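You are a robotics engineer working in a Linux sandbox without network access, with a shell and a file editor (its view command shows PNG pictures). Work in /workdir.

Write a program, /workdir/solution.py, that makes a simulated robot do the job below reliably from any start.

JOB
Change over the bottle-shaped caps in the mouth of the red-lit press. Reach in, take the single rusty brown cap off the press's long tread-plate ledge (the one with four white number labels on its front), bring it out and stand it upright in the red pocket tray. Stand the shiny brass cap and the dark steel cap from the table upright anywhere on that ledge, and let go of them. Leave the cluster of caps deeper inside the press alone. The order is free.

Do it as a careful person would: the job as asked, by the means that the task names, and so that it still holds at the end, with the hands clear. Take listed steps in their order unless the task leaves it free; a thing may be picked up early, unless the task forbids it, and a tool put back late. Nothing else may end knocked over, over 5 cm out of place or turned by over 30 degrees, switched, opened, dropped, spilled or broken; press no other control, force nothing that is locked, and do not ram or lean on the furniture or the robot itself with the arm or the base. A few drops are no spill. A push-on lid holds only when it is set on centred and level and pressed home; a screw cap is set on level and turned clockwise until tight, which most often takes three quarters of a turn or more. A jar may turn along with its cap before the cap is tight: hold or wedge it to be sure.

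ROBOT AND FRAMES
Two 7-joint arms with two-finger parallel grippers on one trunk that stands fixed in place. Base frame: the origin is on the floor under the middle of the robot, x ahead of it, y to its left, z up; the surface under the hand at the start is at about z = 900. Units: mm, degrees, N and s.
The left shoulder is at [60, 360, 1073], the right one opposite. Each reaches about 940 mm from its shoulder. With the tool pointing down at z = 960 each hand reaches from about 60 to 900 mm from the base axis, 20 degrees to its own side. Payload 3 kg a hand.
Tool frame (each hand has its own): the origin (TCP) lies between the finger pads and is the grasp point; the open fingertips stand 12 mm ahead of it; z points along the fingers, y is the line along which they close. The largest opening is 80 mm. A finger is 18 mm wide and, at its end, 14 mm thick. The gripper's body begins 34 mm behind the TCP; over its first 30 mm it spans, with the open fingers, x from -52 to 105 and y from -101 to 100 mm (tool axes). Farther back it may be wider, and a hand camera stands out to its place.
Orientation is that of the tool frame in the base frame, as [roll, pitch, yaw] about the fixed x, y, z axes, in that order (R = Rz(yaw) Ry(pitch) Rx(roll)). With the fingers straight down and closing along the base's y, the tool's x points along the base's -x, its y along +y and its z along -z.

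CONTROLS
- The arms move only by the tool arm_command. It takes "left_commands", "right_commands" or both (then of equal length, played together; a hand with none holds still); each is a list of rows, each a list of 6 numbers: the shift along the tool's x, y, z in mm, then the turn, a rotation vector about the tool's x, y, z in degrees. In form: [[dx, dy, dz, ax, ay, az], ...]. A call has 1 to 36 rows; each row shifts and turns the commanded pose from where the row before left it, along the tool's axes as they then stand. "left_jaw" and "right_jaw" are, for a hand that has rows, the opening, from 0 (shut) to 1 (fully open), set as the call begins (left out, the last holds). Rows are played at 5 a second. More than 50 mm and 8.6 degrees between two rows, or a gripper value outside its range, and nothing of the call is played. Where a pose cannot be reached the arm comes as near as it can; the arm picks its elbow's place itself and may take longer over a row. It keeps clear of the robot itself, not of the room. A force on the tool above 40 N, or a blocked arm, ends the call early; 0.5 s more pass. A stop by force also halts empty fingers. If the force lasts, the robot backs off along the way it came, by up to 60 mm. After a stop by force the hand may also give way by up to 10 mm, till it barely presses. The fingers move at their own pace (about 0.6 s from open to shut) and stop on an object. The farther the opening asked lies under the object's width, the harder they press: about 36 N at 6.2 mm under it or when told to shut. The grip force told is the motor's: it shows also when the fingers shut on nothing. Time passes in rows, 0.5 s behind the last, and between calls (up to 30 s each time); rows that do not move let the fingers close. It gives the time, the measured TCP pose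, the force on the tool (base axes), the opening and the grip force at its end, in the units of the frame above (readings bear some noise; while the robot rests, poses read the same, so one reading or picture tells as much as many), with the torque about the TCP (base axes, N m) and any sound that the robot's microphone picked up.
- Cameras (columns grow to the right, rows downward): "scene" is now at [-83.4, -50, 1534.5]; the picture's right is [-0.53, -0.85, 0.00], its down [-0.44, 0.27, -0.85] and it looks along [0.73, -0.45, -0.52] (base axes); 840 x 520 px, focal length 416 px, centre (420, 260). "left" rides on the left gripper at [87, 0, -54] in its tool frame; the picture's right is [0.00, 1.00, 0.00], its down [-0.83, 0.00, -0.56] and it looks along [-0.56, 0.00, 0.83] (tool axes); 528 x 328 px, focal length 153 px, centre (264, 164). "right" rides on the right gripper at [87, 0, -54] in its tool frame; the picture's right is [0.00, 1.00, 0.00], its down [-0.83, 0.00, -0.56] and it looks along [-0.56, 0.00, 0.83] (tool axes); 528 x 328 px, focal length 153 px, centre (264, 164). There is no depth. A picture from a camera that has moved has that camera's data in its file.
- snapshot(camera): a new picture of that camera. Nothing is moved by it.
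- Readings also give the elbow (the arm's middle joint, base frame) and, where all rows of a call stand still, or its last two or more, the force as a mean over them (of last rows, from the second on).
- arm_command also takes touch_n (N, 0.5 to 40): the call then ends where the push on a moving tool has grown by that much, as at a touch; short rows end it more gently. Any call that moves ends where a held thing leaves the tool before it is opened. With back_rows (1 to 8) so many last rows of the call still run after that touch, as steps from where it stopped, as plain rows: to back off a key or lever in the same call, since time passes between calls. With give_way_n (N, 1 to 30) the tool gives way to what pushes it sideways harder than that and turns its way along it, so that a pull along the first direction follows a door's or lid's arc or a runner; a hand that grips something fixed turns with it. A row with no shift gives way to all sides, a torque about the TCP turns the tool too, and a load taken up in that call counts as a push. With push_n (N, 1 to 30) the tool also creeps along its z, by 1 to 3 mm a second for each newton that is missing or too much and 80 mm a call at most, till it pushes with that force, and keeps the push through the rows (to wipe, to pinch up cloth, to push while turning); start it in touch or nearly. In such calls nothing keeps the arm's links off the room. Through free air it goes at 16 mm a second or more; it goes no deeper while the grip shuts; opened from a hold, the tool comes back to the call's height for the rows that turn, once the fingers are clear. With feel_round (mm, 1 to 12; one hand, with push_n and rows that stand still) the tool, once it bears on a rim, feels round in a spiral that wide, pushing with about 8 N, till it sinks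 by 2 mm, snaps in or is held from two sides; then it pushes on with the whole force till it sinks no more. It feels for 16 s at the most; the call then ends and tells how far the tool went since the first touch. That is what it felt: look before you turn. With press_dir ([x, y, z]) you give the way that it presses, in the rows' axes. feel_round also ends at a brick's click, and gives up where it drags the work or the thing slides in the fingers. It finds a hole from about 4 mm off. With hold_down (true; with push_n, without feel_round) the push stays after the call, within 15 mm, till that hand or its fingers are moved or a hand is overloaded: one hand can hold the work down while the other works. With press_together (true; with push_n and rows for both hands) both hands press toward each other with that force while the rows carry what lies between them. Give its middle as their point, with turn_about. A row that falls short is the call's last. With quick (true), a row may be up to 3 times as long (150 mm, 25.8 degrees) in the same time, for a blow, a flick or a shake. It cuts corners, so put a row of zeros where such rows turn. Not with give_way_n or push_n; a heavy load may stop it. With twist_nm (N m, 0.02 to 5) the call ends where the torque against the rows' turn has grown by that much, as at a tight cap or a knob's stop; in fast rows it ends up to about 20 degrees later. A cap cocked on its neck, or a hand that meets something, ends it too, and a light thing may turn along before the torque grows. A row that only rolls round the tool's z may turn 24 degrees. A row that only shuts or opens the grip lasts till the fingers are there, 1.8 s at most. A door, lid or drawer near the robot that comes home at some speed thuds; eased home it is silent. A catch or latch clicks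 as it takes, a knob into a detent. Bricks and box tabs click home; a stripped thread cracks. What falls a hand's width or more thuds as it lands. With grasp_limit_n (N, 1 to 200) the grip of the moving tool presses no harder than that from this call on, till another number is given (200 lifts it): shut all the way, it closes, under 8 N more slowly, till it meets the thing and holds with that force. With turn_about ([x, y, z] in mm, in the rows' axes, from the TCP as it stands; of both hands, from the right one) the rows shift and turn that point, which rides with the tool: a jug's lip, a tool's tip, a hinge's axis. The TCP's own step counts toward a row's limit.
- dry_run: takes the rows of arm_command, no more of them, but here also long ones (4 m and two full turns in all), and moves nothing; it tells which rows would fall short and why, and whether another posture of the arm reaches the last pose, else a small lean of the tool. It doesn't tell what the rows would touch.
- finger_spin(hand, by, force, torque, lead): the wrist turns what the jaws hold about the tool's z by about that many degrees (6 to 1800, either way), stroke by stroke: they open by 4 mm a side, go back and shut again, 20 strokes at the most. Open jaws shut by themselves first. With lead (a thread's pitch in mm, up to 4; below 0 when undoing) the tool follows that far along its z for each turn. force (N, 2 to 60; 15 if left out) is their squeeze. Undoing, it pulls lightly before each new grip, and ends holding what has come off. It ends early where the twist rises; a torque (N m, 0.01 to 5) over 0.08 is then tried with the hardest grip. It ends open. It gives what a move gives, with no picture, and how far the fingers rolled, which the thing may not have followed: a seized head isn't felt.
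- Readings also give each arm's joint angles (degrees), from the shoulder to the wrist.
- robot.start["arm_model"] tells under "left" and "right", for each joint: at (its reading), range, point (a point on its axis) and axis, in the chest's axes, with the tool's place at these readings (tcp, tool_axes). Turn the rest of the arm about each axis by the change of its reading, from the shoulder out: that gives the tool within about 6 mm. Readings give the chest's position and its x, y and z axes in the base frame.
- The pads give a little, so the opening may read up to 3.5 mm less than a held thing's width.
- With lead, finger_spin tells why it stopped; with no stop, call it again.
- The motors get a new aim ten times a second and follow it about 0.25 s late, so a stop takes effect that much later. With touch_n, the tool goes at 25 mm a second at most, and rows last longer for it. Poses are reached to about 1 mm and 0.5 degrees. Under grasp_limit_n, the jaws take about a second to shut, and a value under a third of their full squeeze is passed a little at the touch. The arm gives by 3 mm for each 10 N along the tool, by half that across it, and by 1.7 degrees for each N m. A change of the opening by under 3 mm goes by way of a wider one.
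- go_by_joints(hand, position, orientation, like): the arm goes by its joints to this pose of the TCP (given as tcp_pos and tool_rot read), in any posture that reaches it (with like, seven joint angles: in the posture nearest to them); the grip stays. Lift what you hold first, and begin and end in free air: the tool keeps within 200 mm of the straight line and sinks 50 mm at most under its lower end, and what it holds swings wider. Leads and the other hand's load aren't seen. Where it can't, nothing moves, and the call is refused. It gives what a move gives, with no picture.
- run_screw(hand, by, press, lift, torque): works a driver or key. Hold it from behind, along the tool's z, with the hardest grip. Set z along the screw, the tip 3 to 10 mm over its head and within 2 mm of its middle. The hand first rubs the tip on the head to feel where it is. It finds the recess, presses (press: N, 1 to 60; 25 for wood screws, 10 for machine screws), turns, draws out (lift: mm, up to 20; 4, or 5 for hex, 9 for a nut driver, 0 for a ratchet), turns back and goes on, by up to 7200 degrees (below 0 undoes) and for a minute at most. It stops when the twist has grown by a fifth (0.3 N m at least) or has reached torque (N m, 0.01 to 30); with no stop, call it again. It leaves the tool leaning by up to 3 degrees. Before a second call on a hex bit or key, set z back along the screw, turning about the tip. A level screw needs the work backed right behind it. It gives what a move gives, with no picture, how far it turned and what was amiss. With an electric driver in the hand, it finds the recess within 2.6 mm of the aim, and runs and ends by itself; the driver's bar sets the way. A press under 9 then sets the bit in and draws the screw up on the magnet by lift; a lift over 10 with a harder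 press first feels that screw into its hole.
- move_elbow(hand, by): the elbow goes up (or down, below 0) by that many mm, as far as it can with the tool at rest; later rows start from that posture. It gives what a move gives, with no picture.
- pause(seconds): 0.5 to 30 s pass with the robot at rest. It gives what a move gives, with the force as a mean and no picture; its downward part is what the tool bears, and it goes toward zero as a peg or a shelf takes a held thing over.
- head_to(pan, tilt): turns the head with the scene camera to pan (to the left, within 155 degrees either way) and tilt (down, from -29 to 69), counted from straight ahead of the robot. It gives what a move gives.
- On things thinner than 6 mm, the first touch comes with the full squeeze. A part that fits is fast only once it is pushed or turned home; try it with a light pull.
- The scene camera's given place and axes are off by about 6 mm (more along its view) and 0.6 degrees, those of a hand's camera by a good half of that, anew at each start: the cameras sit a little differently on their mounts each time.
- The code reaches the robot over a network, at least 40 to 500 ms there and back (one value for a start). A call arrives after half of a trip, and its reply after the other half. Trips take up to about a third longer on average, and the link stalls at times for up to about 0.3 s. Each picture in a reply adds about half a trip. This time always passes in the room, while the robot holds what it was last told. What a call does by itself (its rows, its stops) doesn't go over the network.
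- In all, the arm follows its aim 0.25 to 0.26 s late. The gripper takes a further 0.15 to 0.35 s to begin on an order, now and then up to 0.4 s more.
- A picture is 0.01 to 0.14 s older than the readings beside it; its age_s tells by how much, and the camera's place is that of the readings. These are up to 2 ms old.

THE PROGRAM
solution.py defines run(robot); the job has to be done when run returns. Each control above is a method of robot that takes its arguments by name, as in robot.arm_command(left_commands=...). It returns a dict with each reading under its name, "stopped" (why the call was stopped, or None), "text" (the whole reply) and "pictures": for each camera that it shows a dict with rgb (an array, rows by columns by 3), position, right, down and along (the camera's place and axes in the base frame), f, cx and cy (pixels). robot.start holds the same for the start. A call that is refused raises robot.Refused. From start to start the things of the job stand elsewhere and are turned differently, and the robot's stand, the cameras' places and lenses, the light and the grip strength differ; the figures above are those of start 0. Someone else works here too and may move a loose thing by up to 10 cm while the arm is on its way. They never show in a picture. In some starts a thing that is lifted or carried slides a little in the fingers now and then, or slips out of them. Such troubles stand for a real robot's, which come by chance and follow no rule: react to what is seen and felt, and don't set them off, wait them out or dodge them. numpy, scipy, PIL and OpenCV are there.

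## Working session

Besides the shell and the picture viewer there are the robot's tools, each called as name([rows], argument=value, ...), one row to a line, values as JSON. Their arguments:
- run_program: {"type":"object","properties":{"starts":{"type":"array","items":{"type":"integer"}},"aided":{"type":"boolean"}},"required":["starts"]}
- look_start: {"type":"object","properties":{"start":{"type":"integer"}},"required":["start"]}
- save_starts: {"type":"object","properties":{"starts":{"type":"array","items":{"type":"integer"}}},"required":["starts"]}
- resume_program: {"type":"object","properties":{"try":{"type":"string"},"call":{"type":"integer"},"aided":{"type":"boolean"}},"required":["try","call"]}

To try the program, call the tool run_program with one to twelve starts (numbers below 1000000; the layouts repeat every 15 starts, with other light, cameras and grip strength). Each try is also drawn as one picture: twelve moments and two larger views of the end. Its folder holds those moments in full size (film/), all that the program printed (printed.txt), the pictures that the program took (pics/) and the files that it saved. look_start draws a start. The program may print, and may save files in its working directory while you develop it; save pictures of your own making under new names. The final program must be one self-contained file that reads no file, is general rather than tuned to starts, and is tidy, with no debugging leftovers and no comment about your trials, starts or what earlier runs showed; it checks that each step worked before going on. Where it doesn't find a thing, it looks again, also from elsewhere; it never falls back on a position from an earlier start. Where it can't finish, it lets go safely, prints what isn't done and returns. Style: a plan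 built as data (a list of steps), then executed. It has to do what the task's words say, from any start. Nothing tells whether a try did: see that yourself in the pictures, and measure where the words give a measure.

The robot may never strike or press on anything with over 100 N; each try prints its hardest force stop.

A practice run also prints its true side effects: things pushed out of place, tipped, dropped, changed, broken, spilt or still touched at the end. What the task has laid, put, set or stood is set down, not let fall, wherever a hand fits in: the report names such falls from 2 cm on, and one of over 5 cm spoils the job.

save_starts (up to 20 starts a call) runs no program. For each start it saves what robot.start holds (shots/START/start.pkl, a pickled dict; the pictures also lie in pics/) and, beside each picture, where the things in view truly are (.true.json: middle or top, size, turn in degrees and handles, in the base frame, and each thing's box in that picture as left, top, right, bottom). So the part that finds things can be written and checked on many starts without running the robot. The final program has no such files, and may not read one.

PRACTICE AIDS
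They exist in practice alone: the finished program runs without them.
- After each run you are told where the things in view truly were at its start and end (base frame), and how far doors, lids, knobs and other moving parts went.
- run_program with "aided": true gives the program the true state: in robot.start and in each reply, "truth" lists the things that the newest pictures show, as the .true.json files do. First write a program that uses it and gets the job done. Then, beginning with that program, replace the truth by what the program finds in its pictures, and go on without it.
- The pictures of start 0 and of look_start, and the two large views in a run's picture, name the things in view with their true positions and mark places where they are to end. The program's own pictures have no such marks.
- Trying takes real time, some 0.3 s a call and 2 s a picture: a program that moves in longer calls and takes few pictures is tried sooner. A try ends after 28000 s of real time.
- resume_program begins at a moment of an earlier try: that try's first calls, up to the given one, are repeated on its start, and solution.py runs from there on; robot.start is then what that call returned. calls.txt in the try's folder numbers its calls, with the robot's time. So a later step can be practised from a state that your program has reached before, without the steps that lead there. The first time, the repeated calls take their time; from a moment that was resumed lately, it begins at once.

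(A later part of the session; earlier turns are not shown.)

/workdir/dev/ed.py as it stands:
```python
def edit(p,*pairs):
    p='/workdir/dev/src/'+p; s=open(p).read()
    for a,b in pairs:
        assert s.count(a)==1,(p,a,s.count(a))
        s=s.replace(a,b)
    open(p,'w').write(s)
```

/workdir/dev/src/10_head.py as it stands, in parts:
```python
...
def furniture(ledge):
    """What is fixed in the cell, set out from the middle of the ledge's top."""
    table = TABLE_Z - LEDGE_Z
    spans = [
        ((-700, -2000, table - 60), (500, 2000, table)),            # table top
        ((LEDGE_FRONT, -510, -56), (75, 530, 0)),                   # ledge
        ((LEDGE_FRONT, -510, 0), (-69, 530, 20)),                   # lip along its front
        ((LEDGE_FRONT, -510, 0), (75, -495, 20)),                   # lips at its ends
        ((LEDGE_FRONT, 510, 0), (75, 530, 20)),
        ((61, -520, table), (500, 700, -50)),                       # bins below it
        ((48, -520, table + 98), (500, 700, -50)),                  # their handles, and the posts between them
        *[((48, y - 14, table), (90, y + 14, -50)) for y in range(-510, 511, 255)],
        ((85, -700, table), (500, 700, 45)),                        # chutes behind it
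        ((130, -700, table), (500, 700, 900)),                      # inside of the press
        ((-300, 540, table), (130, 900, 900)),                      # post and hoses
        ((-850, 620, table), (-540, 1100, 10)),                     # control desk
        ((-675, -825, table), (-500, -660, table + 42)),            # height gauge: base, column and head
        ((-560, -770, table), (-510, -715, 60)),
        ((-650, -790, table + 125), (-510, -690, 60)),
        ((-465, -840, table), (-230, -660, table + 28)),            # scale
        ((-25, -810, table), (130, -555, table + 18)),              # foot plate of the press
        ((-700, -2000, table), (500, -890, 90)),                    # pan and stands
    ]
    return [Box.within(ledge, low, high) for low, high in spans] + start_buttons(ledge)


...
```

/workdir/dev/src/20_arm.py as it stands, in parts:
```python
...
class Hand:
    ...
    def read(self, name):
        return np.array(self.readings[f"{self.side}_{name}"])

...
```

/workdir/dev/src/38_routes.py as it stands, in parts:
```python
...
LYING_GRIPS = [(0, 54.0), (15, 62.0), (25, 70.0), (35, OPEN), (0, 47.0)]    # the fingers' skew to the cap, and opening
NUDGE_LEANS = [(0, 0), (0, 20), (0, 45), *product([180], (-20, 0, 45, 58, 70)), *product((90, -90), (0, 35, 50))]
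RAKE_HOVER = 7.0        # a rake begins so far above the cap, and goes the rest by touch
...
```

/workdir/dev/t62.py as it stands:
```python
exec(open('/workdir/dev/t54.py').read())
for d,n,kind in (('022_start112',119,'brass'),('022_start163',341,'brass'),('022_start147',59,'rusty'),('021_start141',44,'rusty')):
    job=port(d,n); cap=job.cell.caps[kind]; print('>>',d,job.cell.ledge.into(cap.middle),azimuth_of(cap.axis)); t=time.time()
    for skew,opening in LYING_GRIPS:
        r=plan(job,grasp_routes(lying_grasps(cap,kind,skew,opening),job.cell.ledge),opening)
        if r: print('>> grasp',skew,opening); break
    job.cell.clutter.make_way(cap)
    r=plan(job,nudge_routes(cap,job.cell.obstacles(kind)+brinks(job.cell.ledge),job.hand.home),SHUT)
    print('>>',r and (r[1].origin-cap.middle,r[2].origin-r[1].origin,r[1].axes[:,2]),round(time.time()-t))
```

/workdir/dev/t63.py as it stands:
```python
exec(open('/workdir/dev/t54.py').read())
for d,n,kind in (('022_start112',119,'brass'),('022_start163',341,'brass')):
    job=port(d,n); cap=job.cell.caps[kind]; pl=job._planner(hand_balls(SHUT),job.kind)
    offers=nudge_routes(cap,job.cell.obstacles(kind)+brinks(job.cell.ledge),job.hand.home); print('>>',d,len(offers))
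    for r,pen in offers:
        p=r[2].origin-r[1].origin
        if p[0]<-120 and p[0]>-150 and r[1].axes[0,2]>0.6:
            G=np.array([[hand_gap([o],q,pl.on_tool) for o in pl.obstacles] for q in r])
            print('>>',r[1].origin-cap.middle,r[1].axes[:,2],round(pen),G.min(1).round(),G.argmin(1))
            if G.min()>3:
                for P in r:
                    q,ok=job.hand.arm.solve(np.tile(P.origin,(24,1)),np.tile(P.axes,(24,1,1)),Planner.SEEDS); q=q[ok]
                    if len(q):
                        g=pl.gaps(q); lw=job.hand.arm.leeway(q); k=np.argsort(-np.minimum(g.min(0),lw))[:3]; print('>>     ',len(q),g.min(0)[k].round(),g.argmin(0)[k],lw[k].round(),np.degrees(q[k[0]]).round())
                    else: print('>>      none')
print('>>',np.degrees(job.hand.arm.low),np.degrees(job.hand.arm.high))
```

```bash
cd /workdir/dev; python - <<'P'
exec(open('/workdir/dev/ed.py').read())
edit('10_head.py',("""        ((61, -520, table), (500, 700, -50)),                       # bins below it
        ((48, -520, table + 98), (500, 700, -50)),                  # their handles, and the posts between them
""","""        ((70, -520, table), (500, 700, -50)),                       # below it: bins, their handles, and posts
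        ((61, -520, table), (90, 700, table + 138)),
        ((48, -520, table + 100), (90, 700, table + 126)),
"""))
edit('38_routes.py',("(-20, 0, 45, 58, 70)","(-20, 0, 45, 54, 60, 66)"))
P
python t62.py | grep '>>'; python t63.py | grep '>>' | grep -v '\-[0-9]*\. .*\] \[' | head -40
```

```text
>> 022_start112 [  31.99 -333.58 -247.8 ] 97.57511274161003
>> (array([  0.2 , -11.07,  39.26]), array([-42.62,  -5.67,   0.  ]), array([ 0.8 ,  0.11, -0.59])) 3
>> 022_start163 [  24.69 -482.58 -247.8 ] -174.5015621124317
>> None 3
>> 022_start147 [-416.89 -356.14 -247.8 ] -90.50181837249188
>> (array([ 0.1, 11. , 37.2]), array([  -1.21, -137.99,    0.  ]), array([-0.,  0., -1.])) 6
>> 021_start141 [ -23.7  -454.41   18.2 ] 5.058561725223844
>> (array([  3.54, -40.04,  21.  ]), array([-3.79, 42.83,  0.  ]), array([ 0.76,  0.07, -0.64])) 3
>> 022_start112 1106
>> [  0.2  -11.07  39.26] [ 0.8   0.11 -0.59] 180 [34.  5. 30. 12.] [ 1  1  1 23]
>>      20 [34. 34. 34.] [1 1 1] [52. 37. 38.] [ 26.  24. -41. 116. 112.  28.  67.]
>>      17 [5. 5. 5.] [1 1 1] [ 9. 33. 37.] [ -36.   54.   34.   86.  -14.   -3. -200.]
>>      20 [30. 30. 25.] [ 1 26 26] [30. 26. 27.] [-48.  37.  46. 101. 116.  -3.  35.]
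>>      19 [12. 12. 12.] [23 23 23] [36. 14. 30.] [ -7.  -1. -11. 138. 110.  22.  52.]
>> [  6.09 -10.29  37.1 ] [ 0.8   0.11 -0.59] 160 [29.  2. 30. 10.] [ 1  5  1 23]
>> [ -1.26 -11.26  38.72] [ 0.86  0.11 -0.5 ] 180 [46. 15. 35.  6.] [ 1  6  0 23]
>>      16 [46. 46. 46.] [1 1 1] [41. 40. 40.] [ 27.  24. -44. 117. 123.  32.  56.]
>>      20 [15. 15. 15.] [6 6 0] [18. 21. 23.] [ 140.  -59. -146.   81.  -51.   -9. -168.]
>>      16 [35. 35. 21.] [ 0  0 23] [36. 33. 37.] [-40.  31.  32. 104. 128.  10.  28.]
>>      15 [6. 6. 6.] [23 23 23] [34. 35.  7.] [-47.  -2.  26. 140. 120.  28.  43.]
>> [ -2.66 -11.45  38.03] [ 0.91  0.12 -0.41] 180 [55. 16. 28.  1.] [26  6  0 23]
>> 022_start163 1032
>> [ 5.08  0.49 38.99] [ 0.86  0.08 -0.5 ] 141 [47.  3. 36. 51.] [ 1  8  0 26]
>> [ 3.68  0.35 38.3 ] [ 0.91  0.09 -0.41] 141 [58.  6. 28. 43.] [ 0  8  0 26]
>>      4 [ 58.  58. -11.] [ 0  0 19] [21. 15.  3.] [  8.  24. -16. 108. 143.  23.  36.]
>>      4 [ 28.  28. -15.] [ 0  0 19] [19. 14.  3.] [  7.  32. -14. 101. 145.  23.  36.]
>>      2 [43. 43.] [26 26] [19. 18.] [  8.   2. -18. 135. 145.  27.  26.]
```

```bash
cd /workdir/dev; ls; wc -l src/*.py; cat build.sh; ./build.sh dev; python -c "import ast;ast.parse(open('/workdir/solution.py').read())"; ls /workdir/runs | tail -15
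```

```text
a1.py
a10.py
a11.py
a2.py
a3.py
a4.py
a5.py
a6.py
a7.py
a8.py
a9.py
aided1.py
build.sh
calib_all.py
devwrap.py
drops.py
ds.py
ed.py
exlib.py
feas.py
geo.py
kin0.py
lens.pkl
lg.py
mkset.py
mont.py
mounts.pkl
off.py
pics.py
rp.py
src
src_011
src_020
src_022
t1.py
t10.py
t11.py
t12.py
t13.py
t14.py
t15.py
t16.py
t17.py
t18.py
t19.py
t2.py
t20.py
t21.py
t22.py
t23.py
t24.py
t25.py
t26.py
t27.py
t28.py
t29.py
t3.py
t30.py
t31.py
t32.py
t4.py
t40.py
t41.py
t42.py
t43.py
t44.py
t45.py
t46.py
t47.py
t48.py
t49.py
t5.py
t50.py
t51.py
t52.py
t53.py
t54.py
t55.py
t56.py
t57.py
t58.py
t59.py
t6.py
t60.py
t61.py
t62.py
t63.py
t7.py
t8.py
t9.py
tools_dump.py
whites.pkl
why.py
  224 src/10_head.py
  286 src/20_arm.py
  253 src/30_view.py
   59 src/32_ledge.py
  227 src/34_caps.py
  201 src/38_routes.py
  572 src/40_job.py
 1822 total
#!/bin/bash
cd /workdir/dev
python - "$@" <<'P'
import sys,glob
s="\n\n\n".join(open(f).read().strip("\n") for f in sorted(glob.glob('src/*.py')))+"\n"
if len(sys.argv)>1: s+=open('devwrap.py').read()
compile(s,'solution.py','exec'); open('/workdir/solution.py','w').write(s); print(len(s.splitlines()),'lines')
P
1853 lines
021_start158
021_start159
021_start165
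022_start112
022_start116
022_start141
022_start145
022_start147
022_start157
022_start160
022_start161
022_start162
022_start163
022_start164
022_start166
```

```bash
cd /workdir/dev; cat src/10_head.py src/20_arm.py
```

```text
"""Change over the caps of the red-lit press.

The rusty cap goes from the ledge into a pocket of the red tray; the brass cap
and the steel cap go from the table onto the ledge. One arm does the work, with
the hand tilted so that it reaches the ledge and its camera looks down on the
cap. Units are mm, degrees and N, in the base frame unless said otherwise.
"""
from contextlib import suppress
from dataclasses import dataclass
from functools import cache
from itertools import chain, cycle, islice, product
from operator import itemgetter
from typing import Callable

import cv2
import numpy as np
from scipy.ndimage import distance_transform_edt, map_coordinates
from scipy.sparse.csgraph import dijkstra
from scipy.spatial.transform import Rotation

UP = np.array([0.0, 0.0, 1.0])
LEVEL = np.array([1.0, 1.0, 0.0])

# Sizes of the things. Where they stand is measured anew in every run.
TABLE_Z = 900.0
LEDGE_Z = 1166.0
LEDGE_HALF = np.array([60.0, 480.0])
LEDGE_FRONT = -76.0
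LEDGE_LANE = -30.0     # where caps are raised and lowered, well away from the ledge's open back
GLOW_REACH = 280.0
POCKET_Z = TABLE_Z + 6.0
TRAY_HALF = np.array([68.0, 116.0])
TRAY_BODY_HALF = np.array([68.0, 99.0])
TRAY_HEIGHT = 30.0
POCKET_HALF = np.array([23.0, 23.0])
POCKET_RIM = 26.0
POCKETS = [(x, y) for x in (-31.5, 31.5) for y in (-63.0, 0.0, 63.0)]
CAP_RADIUS = 18.2
CAP_HEIGHT = 78.0
OPEN, SHUT = 80.0, 0.0
GRIPPING = 29.5        # the full squeeze on a cap's body; the fingers cannot snap onto its neck and flick it away
PARKING = np.array([280.0, 450.0, 1440.0])


class Setback(Exception):
    """A step went wrong; it may be tried again after a fresh look."""


class Slip(Setback):
    """The cap has moved in the fingers, or has left them."""


class Unreachable(Setback):
    """None of the routes on offer can be taken."""


# ---------------------------------------------------------------- geometry

def unit(v):
    return v / np.linalg.norm(v, axis=-1, keepdims=True)


def heading(degrees):
    return np.array([np.cos(np.radians(degrees)), np.sin(np.radians(degrees)), 0.0])


def azimuth_of(vector):
    return np.degrees(np.arctan2(vector[1], vector[0]))


def about_z(degrees):
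    return np.column_stack([heading(degrees), heading(degrees + 90), UP])


def outside(beyond):
    """The signed distance from a solid, given how far a point lies beyond each pair of its faces."""
    return np.linalg.norm(np.maximum(beyond, 0), axis=-1) + np.minimum(beyond.max(-1), 0)


def tilted(azimuth, tilt):
    """Tool axes with the fingers leaning from straight down toward azimuth, camera on top."""
    sin, cos = np.sin(np.radians(tilt)), np.cos(np.radians(tilt))
    x = cos * heading(azimuth) + sin * UP
    z = sin * heading(azimuth) - cos * UP
    return np.column_stack([x, np.cross(z, x), z])


@dataclass
class Pose:
    """An origin and the axes (as columns) of a frame."""
    origin: np.ndarray
    axes: np.ndarray

    @staticmethod
    def level(x, y, z, yaw):
        return Pose(np.array([x, y, z], float), about_z(yaw))

    @property
    def yaw(self):
        return azimuth_of(self.axes[:, 0])

    def out_of(self, local):
        return np.asarray(local) @ self.axes.T + self.origin

    def into(self, points):
        return (np.asarray(points) - self.origin) @ self.axes

    def shifted(self, by):
        return Pose(self.origin + by, self.axes)


@dataclass
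class Cap:
    """The middle of a cap's foot, and the direction from there to its neck."""
    foot: np.ndarray
    axis: np.ndarray

    @staticmethod
    def around(middle, axis):
        return Cap(middle - axis * CAP_HEIGHT / 2, axis)

    @property
    def middle(self):
        return self.foot + self.axis * CAP_HEIGHT / 2

    @property
    def top(self):
        return self.foot + self.axis * CAP_HEIGHT

    @property
    def upright(self):
        return self.axis[2] > np.cos(np.radians(12))

    def shifted(self, by):
        return Cap(self.foot + by, self.axis)

    def out_of(self, frame):
        return Cap(frame.out_of(self.foot), frame.axes @ self.axis)

    def into(self, frame):
        return Cap(frame.into(self.foot), self.axis @ frame.axes)

    def distance(self, points):
        height = (points - self.foot) @ self.axis
        radial = np.linalg.norm(points - self.foot - height[..., None] * self.axis, axis=-1)
        return np.min([outside(np.stack([radial - radius, np.abs(height - top / 2) - top / 2], -1))
                       for radius, top in ((CAP_RADIUS + 2, 60), (11, CAP_HEIGHT + 1))], 0)


@dataclass
class Box:
    """An obstacle."""
    centre: Pose
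    half: np.ndarray

    @staticmethod
    def within(frame, low, high):
        low, high = np.array(low, float), np.array(high, float)
        return Box(Pose(frame.out_of((low + high) / 2), frame.axes), (high - low) / 2)

    def distance(self, points):
        return outside(np.abs(self.centre.into(points)) - self.half)


def room(obstacles, points):
    """How far each point is from the nearest obstacle."""
    return np.min([obstacle.distance(points) for obstacle in obstacles], 0)


# The hand's camera in the tool frame, and a finger's sections from its tip back:
# z, inner and outer y from the pad's face, and half its width in x.
HAND_CAMERA = Pose(np.array([87.0, 0.0, -54.0]), np.array([[0, -0.8257, -0.564], [1, 0, 0], [0, -0.564, 0.8257]]))
FINGER = [(12, 0, 14, 9), (-10, 0, 15, 9), (-24, 6, 25, 11), (-40, 6, 36, 12)]


def furniture(ledge):
    """What is fixed in the cell, set out from the middle of the ledge's top."""
    table = TABLE_Z - LEDGE_Z
    spans = [
        ((-700, -2000, table - 60), (500, 2000, table)),            # table top
        ((LEDGE_FRONT, -510, -56), (75, 530, 0)),                   # ledge
        ((LEDGE_FRONT, -510, 0), (-69, 530, 20)),                   # lip along its front
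        ((LEDGE_FRONT, -510, 0), (75, -495, 20)),                   # lips at its ends
        ((LEDGE_FRONT, 510, 0), (75, 530, 20)),
        ((70, -520, table), (500, 700, -50)),                       # below it: bins, their handles, and posts
        ((61, -520, table), (90, 700, table + 138)),
        ((48, -520, table + 100), (90, 700, table + 126)),
        *[((48, y - 14, table), (90, y + 14, -50)) for y in range(-510, 511, 255)],
        ((85, -700, table), (500, 700, 45)),                        # chutes behind it
        ((130, -700, table), (500, 700, 900)),                      # inside of the press
        ((-300, 540, table), (130, 900, 900)),                      # post and hoses
        ((-850, 620, table), (-540, 1100, 10)),                     # control desk
        ((-675, -825, table), (-500, -660, table + 42)),            # height gauge: base, column and head
        ((-560, -770, table), (-510, -715, 60)),
        ((-650, -790, table + 125), (-510, -690, 60)),
        ((-465, -840, table), (-230, -660, table + 28)),            # scale
        ((-25, -810, table), (130, -555, table + 18)),              # foot plate of the press
        ((-700, -2000, table), (500, -890, 90)),                    # pan and stands
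    ]
    return [Box.within(ledge, low, high) for low, high in spans] + start_buttons(ledge)


def start_buttons(ledge):
    table = TABLE_Z - LEDGE_Z
    return [Box.within(ledge, (-408, y - 38, table), (-332, y + 38, table + 78)) for y in (-255, 255)]


def brinks(ledge):
    """The edges over which a cap could roll."""
    table = TABLE_Z - LEDGE_Z
    return [Box.within(ledge, (-900, -2000, table), (-650, 2000, table + 60)),
            Box.within(ledge, (40, -510, 0), (90, 530, 60))]


def table_space(ledge):
    """Where loose things may be on the table."""
    return Box.within(ledge, (-700, -890, TABLE_Z - LEDGE_Z), (50, 620, TABLE_Z - LEDGE_Z + 85))


def ledge_space(ledge):
    """Where loose things may be on the ledge."""
    return Box.within(ledge, (-80, -505, 0), (85, 525, 85))


# ------------------------------------------------- kinematics and planning

def hand_balls(opening, held=None):
    """Balls (x, y, z, radius) that cover the gripper, its camera, the wrist and a held cap, in the tool frame."""
    palm = [(x, y, z, 12) for x in (-40, -8, 24) for y in np.linspace(-89, 89, 9) for z in (-50, -75, -100)]
    fingers = [(0, side * (opening / 2 + y), z, radius)
               for side in (-1, 1) for y, z, radius in ((7, 3, 12), (12, -14, 13), (18, -30, 14))]
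    behind = [(87, 0, -56, 24), (55, 0, -72, 20), (0, 0, -135, 60), (0, 0, -190, 55), (0, 0, -235, 55)]
    load = [(*(held.foot + held.axis * height), CAP_RADIUS + 3) for height in (12, 36, 60)] if held else []
    return np.array(palm + fingers + behind + load, float)


OPEN_HAND, SHUT_HAND = hand_balls(OPEN), hand_balls(SHUT)


def hand_gap(obstacles, pose, balls=OPEN_HAND):
    return (room(obstacles, pose.out_of(balls[:, :3])) - balls[:, 3]).min()


class Arm:
    """Kinematics of one arm, for many postures at once (joint angles in radians)."""

    def __init__(self, model, chest):
        self.at = np.radians(model["at"])
        self.low, self.high = np.radians(model["range"]).T
        self.points = np.array(model["point"]) + chest
        self.axes = unit(np.array(model["axis"]))
        self.tcp = np.array(model["tcp"]) + chest
        self.tool = Rotation.from_matrix(np.transpose(model["tool_axes"])).as_matrix()
        self.shoulder = self.points[0]

    def forward(self, q):
        """TCP, tool axes, and each joint's point and axis."""
        q = np.atleast_2d(q)
        turn, shift = np.tile(np.eye(3), (len(q), 1, 1)), np.zeros((len(q), 3))
        points, axes = [], []
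        for point, axis, angle in zip(self.points, self.axes, (q - self.at).T[..., None, None]):
            points.append(turn @ point + shift)
            axes.append(turn @ axis)
            cross = np.cross(np.eye(3), axis)
            turn = turn @ (np.eye(3) + np.sin(angle) * cross + (1 - np.cos(angle)) * (cross @ cross))
            shift = points[-1] - turn @ point
        return turn @ self.tcp + shift, turn @ self.tool, np.stack(points, 1), np.stack(axes, 1)

    def pose(self, q):
        tcp, tool, _, _ = self.forward(q)
        return Pose(tcp[0], tool[0])

    def solve(self, origins, tool_axes, seeds, rounds=30):
        """The postures near the seeds that reach the poses, and which of them do."""
        q = np.array(seeds, float, ndmin=2)
        for _ in range(rounds):
            tcp, tool, points, axes = self.forward(q)
            turn = Rotation.from_matrix(tool_axes @ tool.transpose(0, 2, 1)).as_rotvec()
            error = np.hstack([(origins - tcp) / 300, turn])
            effect = np.concatenate([np.cross(axes, tcp[:, None] - points) / 300, axes], 2)
            damped = effect.transpose(0, 2, 1) @ effect + 1e-3 * np.eye(6)
            step = (effect @ np.linalg.solve(damped, error[..., None]))[..., 0]
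            step *= 0.5 / np.maximum(0.5, np.abs(step).max(1, keepdims=True))
            q = np.clip(q + step, self.low + 0.05, self.high - 0.05)
        return q, np.linalg.norm(error, axis=1) < 4e-3

    def leeway(self, q):
        """Degrees to the nearest joint limit or to a stretched elbow."""
        limits = np.minimum(q - self.low, self.high - q).min(1)
        return np.minimum(np.degrees(limits), np.degrees(q[:, 3]) - 30)

    def balls(self, q, on_tool=OPEN_HAND):
        """Centres and radii of the balls on the tool, and of balls that cover the links."""
        tcp, tool, points, axes = self.forward(q)
        elbow, wrist, hinge = points[:, 3], points[:, 4], axes[:, 5]
        links = [elbow + (wrist - elbow) * part for part in (0, 0.25, 0.5, 0.75, 1)]
        links += [wrist + 70 * hinge, wrist - 70 * hinge]
        centres = np.hstack([tcp[:, None] + on_tool[:, :3] @ tool.transpose(0, 2, 1), np.stack(links, 1)])
        return centres, np.r_[on_tool[:, 3], [70] * 5, [58] * 2]

    def as_boxes(self, q):
        """This arm as obstacles for the other one."""
        centres, radii = self.balls(q)
        _, _, points, _ = self.forward(q)
        parts = [(centre, radius) for centre, radius in zip(centres[0], radii) if radius > 20]
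        parts += [((self.shoulder + points[0, 3]) / 2, 75), (self.pose(q).out_of([0, 0, -50]), 100)]
        return [Box(Pose(centre, np.eye(3)), np.full(3, 0.9 * radius)) for centre, radius in parts]

    def pedestal(self):
        return Box.within(Pose(self.shoulder, np.eye(3)), (-90, -80, -400), (70, 80, 70))


class Planner:
    """Finds postures and ways for one arm among obstacles."""
    SEEDS = np.random.default_rng(0).uniform(
        np.radians([-80, -30, -50, 40, -90, 10, -200]), np.radians([80, 50, 50, 150, 90, 130, 100]), (24, 7))
    LEAST_GAP = 3.0
    TRAVEL_WEIGHTS = np.array([1.0, 1.0, 1.0, 0.5, 0.7, 0.3, 0.2])
    DETOURS = [(x, 0, z) for x, z in ((0, 30), (0, 80), (-80, 80), (-70, 0), (-140, 0), (-220, 50), (0, 160),
                                      (-80, 160), (-160, 160), (80, 160), (-80, 260), (-200, 260), (80, 260))]

    def __init__(self, arm, on_tool, obstacles):
        self.arm, self.on_tool, self.obstacles = arm, on_tool, obstacles

    def gaps(self, q):
        """The gap to each obstacle (rows) in each posture (columns)."""
        centres, radii = self.arm.balls(q, self.on_tool)
        return np.array([(obstacle.distance(centres) - radii).min(1) for obstacle in self.obstacles])

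    def posture_cost(self, q, now):
        _, _, points, _ = self.arm.forward(q)
        low_elbow = np.maximum(self.arm.shoulder[2] + 150 - points[:, 3, 2], 0)
        twisted = np.maximum(np.degrees(np.abs(q[:, [0, 2, 4]])) - 60, 0).sum(1)
        cramped = np.maximum(22 - self.arm.leeway(q), 0)
        return 4 * np.abs(q - now) @ self.TRAVEL_WEIGHTS + 0.1 * low_elbow + 0.15 * twisted + 1.5 * cramped

    def rank(self, routes, penalties, now):
        """The routes that can be followed, best first, as (cost, index, first posture).

        A route is a list of tool poses, followed in straight lines; all are equally long.
        """
        origins = np.array([[pose.origin for pose in route] for route in routes])
        axes = np.array([[pose.axes for pose in route] for route in routes])
        seeds = np.vstack([now, self.SEEDS])
        index = np.repeat(np.arange(len(routes)), len(seeds))
        q, reached = self.arm.solve(origins[index, -1], axes[index, -1], np.tile(seeds, (len(routes), 1)))
        cost = np.where(reached, self.posture_cost(q, now), np.inf).reshape(len(routes), -1)
        keep = (np.argsort(cost, 1)[:, :max(3, 300 // len(routes))] + len(seeds) * np.arange(len(routes))[:, None]).ravel()
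        keep = keep[reached[keep]]
        if not len(keep):
            return []
        q, index = q[keep], index[keep]
        cost, gap, good = self.posture_cost(q, now), self.gaps(q).min(0), self.arm.leeway(q) > 6
        for leg in range(origins.shape[1] - 1, 0, -1):
            for part in (1 / 3, 2 / 3, 1):
                origin = origins[index, leg] * (1 - part) + origins[index, leg - 1] * part
                q, reached = self.arm.solve(origin, axes[index, leg - 1], q, 8)
                good &= reached & (self.arm.leeway(q) > 6)
                gap = np.minimum(gap, self.gaps(q).min(0))
        cost = np.maximum(cost, self.posture_cost(q, now)) + 1.5 * np.maximum(22 - gap, 0) + np.array(penalties)[index]
        return [(cost[k], index[k], q[k]) for k in np.argsort(cost) if good[k] and gap[k] >= self.LEAST_GAP]

    def choices(self, offers, now):
        """Of some (route, penalty), those that can be followed, about best first, as (route, first posture)."""
        roomy = (offer for offer in sorted(offers, key=lambda offer: offer[1])
                 if all(hand_gap(self.obstacles, pose, self.on_tool) >= self.LEAST_GAP for pose in offer[0]))
        while batch := list(islice(roomy, 150)):
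            for _, index, posture in self.rank(*zip(*batch), now)[:12]:
                yield batch[index][0], posture

    def way(self, start, goal, margin):
        """Postures that lead from start to goal clear of the obstacles; none if no way is found.

        The way keeps a margin from each obstacle, or less from those that are close at its ends.
        """
        ends = self.gaps(np.array([start, goal])).min(1)
        wanted = np.minimum(margin * np.minimum(ends / 50, 1), ends - 4)[:, None]

        @cache
        def clear(a, b):
            return (self.gaps(np.linspace(nodes[a], nodes[b], 25)) >= wanted).all()

        nodes = np.array([start, goal])
        if clear(0, 1):
            return [goal]
        seeds = np.repeat(np.linspace(start, goal, 5), len(self.DETOURS), 0)
        tcp, tool, _, _ = self.arm.forward(seeds)
        q, reached = self.arm.solve(tcp + np.tile(self.DETOURS, (5, 1)), tool, seeds)
        nodes = np.vstack([nodes, q[reached & (self.gaps(q) >= wanted).all(0)]])
        heights = self.arm.forward(nodes)[0][:, 2] - TABLE_Z
        lengths = np.abs(nodes[:, None] - nodes) @ self.TRAVEL_WEIGHTS + 0.003 * (heights[:, None] + heights)
        for _ in range(150):
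            onward = dijkstra(lengths, indices=1, return_predecessors=True)[1]
            if onward[0] < 0:
                break
            legs = [(0, onward[0])]
            while legs[-1][1] != 1:
                legs.append((legs[-1][1], onward[legs[-1][1]]))
            blocked = [leg for leg in legs if not clear(*leg)]
            if not blocked:
                return [nodes[b] for _, b in legs]
            for a, b in blocked:
                lengths[a, b] = lengths[b, a] = np.inf
        return []


# ------------------------------------------------------------ robot's hand

class Hand:
    """One arm of the real robot: moves that are checked, and its latest readings."""
    STILL = [0.0] * 6

    def __init__(self, robot, side):
        self.robot, self.side = robot, side
        self.readings = robot.start
        self.arm = Arm(robot.start["arm_model"][side], np.array(robot.start["chest position"]))
        self.parking = Pose(PARKING * (1, np.sign(self.arm.shoulder[1]), 1), tilted(180, 0))
        self.home = self.arm.shoulder * LEVEL + (370, 0, TABLE_Z)     # where on the table it works most easily
        self.lens = {}      # what is known of its camera
        self.gripping = False
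        self.bumps = []     # obstacles that mark where it has met something unforeseen

    def read(self, name):
        return np.array(self.readings[f"{self.side}_{name}"])

    @property
    def pose(self):
        return Pose(self.read("tcp_pos"), Rotation.from_euler("xyz", self.read("tool_rot"), degrees=True).as_matrix())

    @property
    def joints(self):
        return np.radians(self.read("joint angles"))

    @property
    def width(self):
        return float(self.read("grip_width"))

    @property
    def holding(self):
        return self.gripping and self.width > GRIPPING + 1.5

    def take(self, readings):
        """Keeps new readings; tells whether the call was stopped."""
        self.readings = readings
        if self.gripping and not self.holding:
            raise Slip("the fingers are empty")
        return readings["stopped"] is not None

    def rest(self, seconds=0.5):
        self.take(self.robot.pause(seconds=seconds))

    def play(self, rows, **options):
        return self.take(self.robot.arm_command(**{f"{self.side}_commands": rows}, **options))

    def set_jaw(self, opening):
        self.gripping = False
        self.play([self.STILL] * 5, **{f"{self.side}_jaw": opening / OPEN})

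    def grip(self):
        self.set_jaw(GRIPPING)
        if abs(self.width - 2 * CAP_RADIUS) > 4:
            raise Setback("the fingers did not close on the cap's body")
        self.gripping = True

    def rows_through(self, goals, step):
        rows = []
        for start, goal in zip([self.pose, *goals], goals):
            shift = goal.origin - start.origin
            turn = Rotation.from_matrix(start.axes.T @ goal.axes).as_rotvec(degrees=True)
            count = int(np.clip(np.ceil(max(np.linalg.norm(shift) / step, np.linalg.norm(turn) / 5)), 1, 34 // len(goals)))
            axes = start.axes @ Rotation.from_rotvec(np.outer(np.arange(count) / count, turn), degrees=True).as_matrix()
            rows += [(np.r_[shift @ at, turn] / count).tolist() for at in axes]
        return rows

    def glide(self, *goals, step=20.0):
        """Goes in straight lines."""
        if self.play(self.rows_through(goals, step) + [self.STILL] * 2):
            raise Setback(self.readings["stopped"])
        if np.linalg.norm(self.pose.origin - goals[-1].origin) > 6:
            raise Setback("the arm fell short of its aim")

    def creep(self, goal, step=2.0, touch=3.0):
        """Goes gently in a straight line till it touches; tells whether it did."""
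        return self.play(self.rows_through([goal], step), touch_n=touch)

    def _go_by_joints(self, q):
        pose = self.arm.pose(q)
        angles = Rotation.from_matrix(pose.axes).as_euler("xyz", degrees=True)
        return self.take(self.robot.go_by_joints(hand=self.side, position=pose.origin.tolist(),
                                                 orientation=angles.tolist(), like=np.degrees(q).tolist()))

    def swing(self, goal):
        """Goes by its joints to a posture, in pieces so that it keeps to the planned way; False if refused.

        If it bumps into something, it marks the place and goes back the way it came.
        """
        start = self.joints
        postures = np.linspace(start, goal, 1 + int(np.ceil(np.abs(goal - start).max() / np.radians(100))))
        try:
            for before, q in zip(postures, postures[1:]):
                if self._go_by_joints(q):
                    why = self.readings["stopped"]
                    self.bumps.append(Box.within(self.pose, (-40, -60, -200), (60, 60, 0)))
                    self._go_by_joints(before)
                    raise Setback(why)
        except self.robot.Refused:
            return False
        return True
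```

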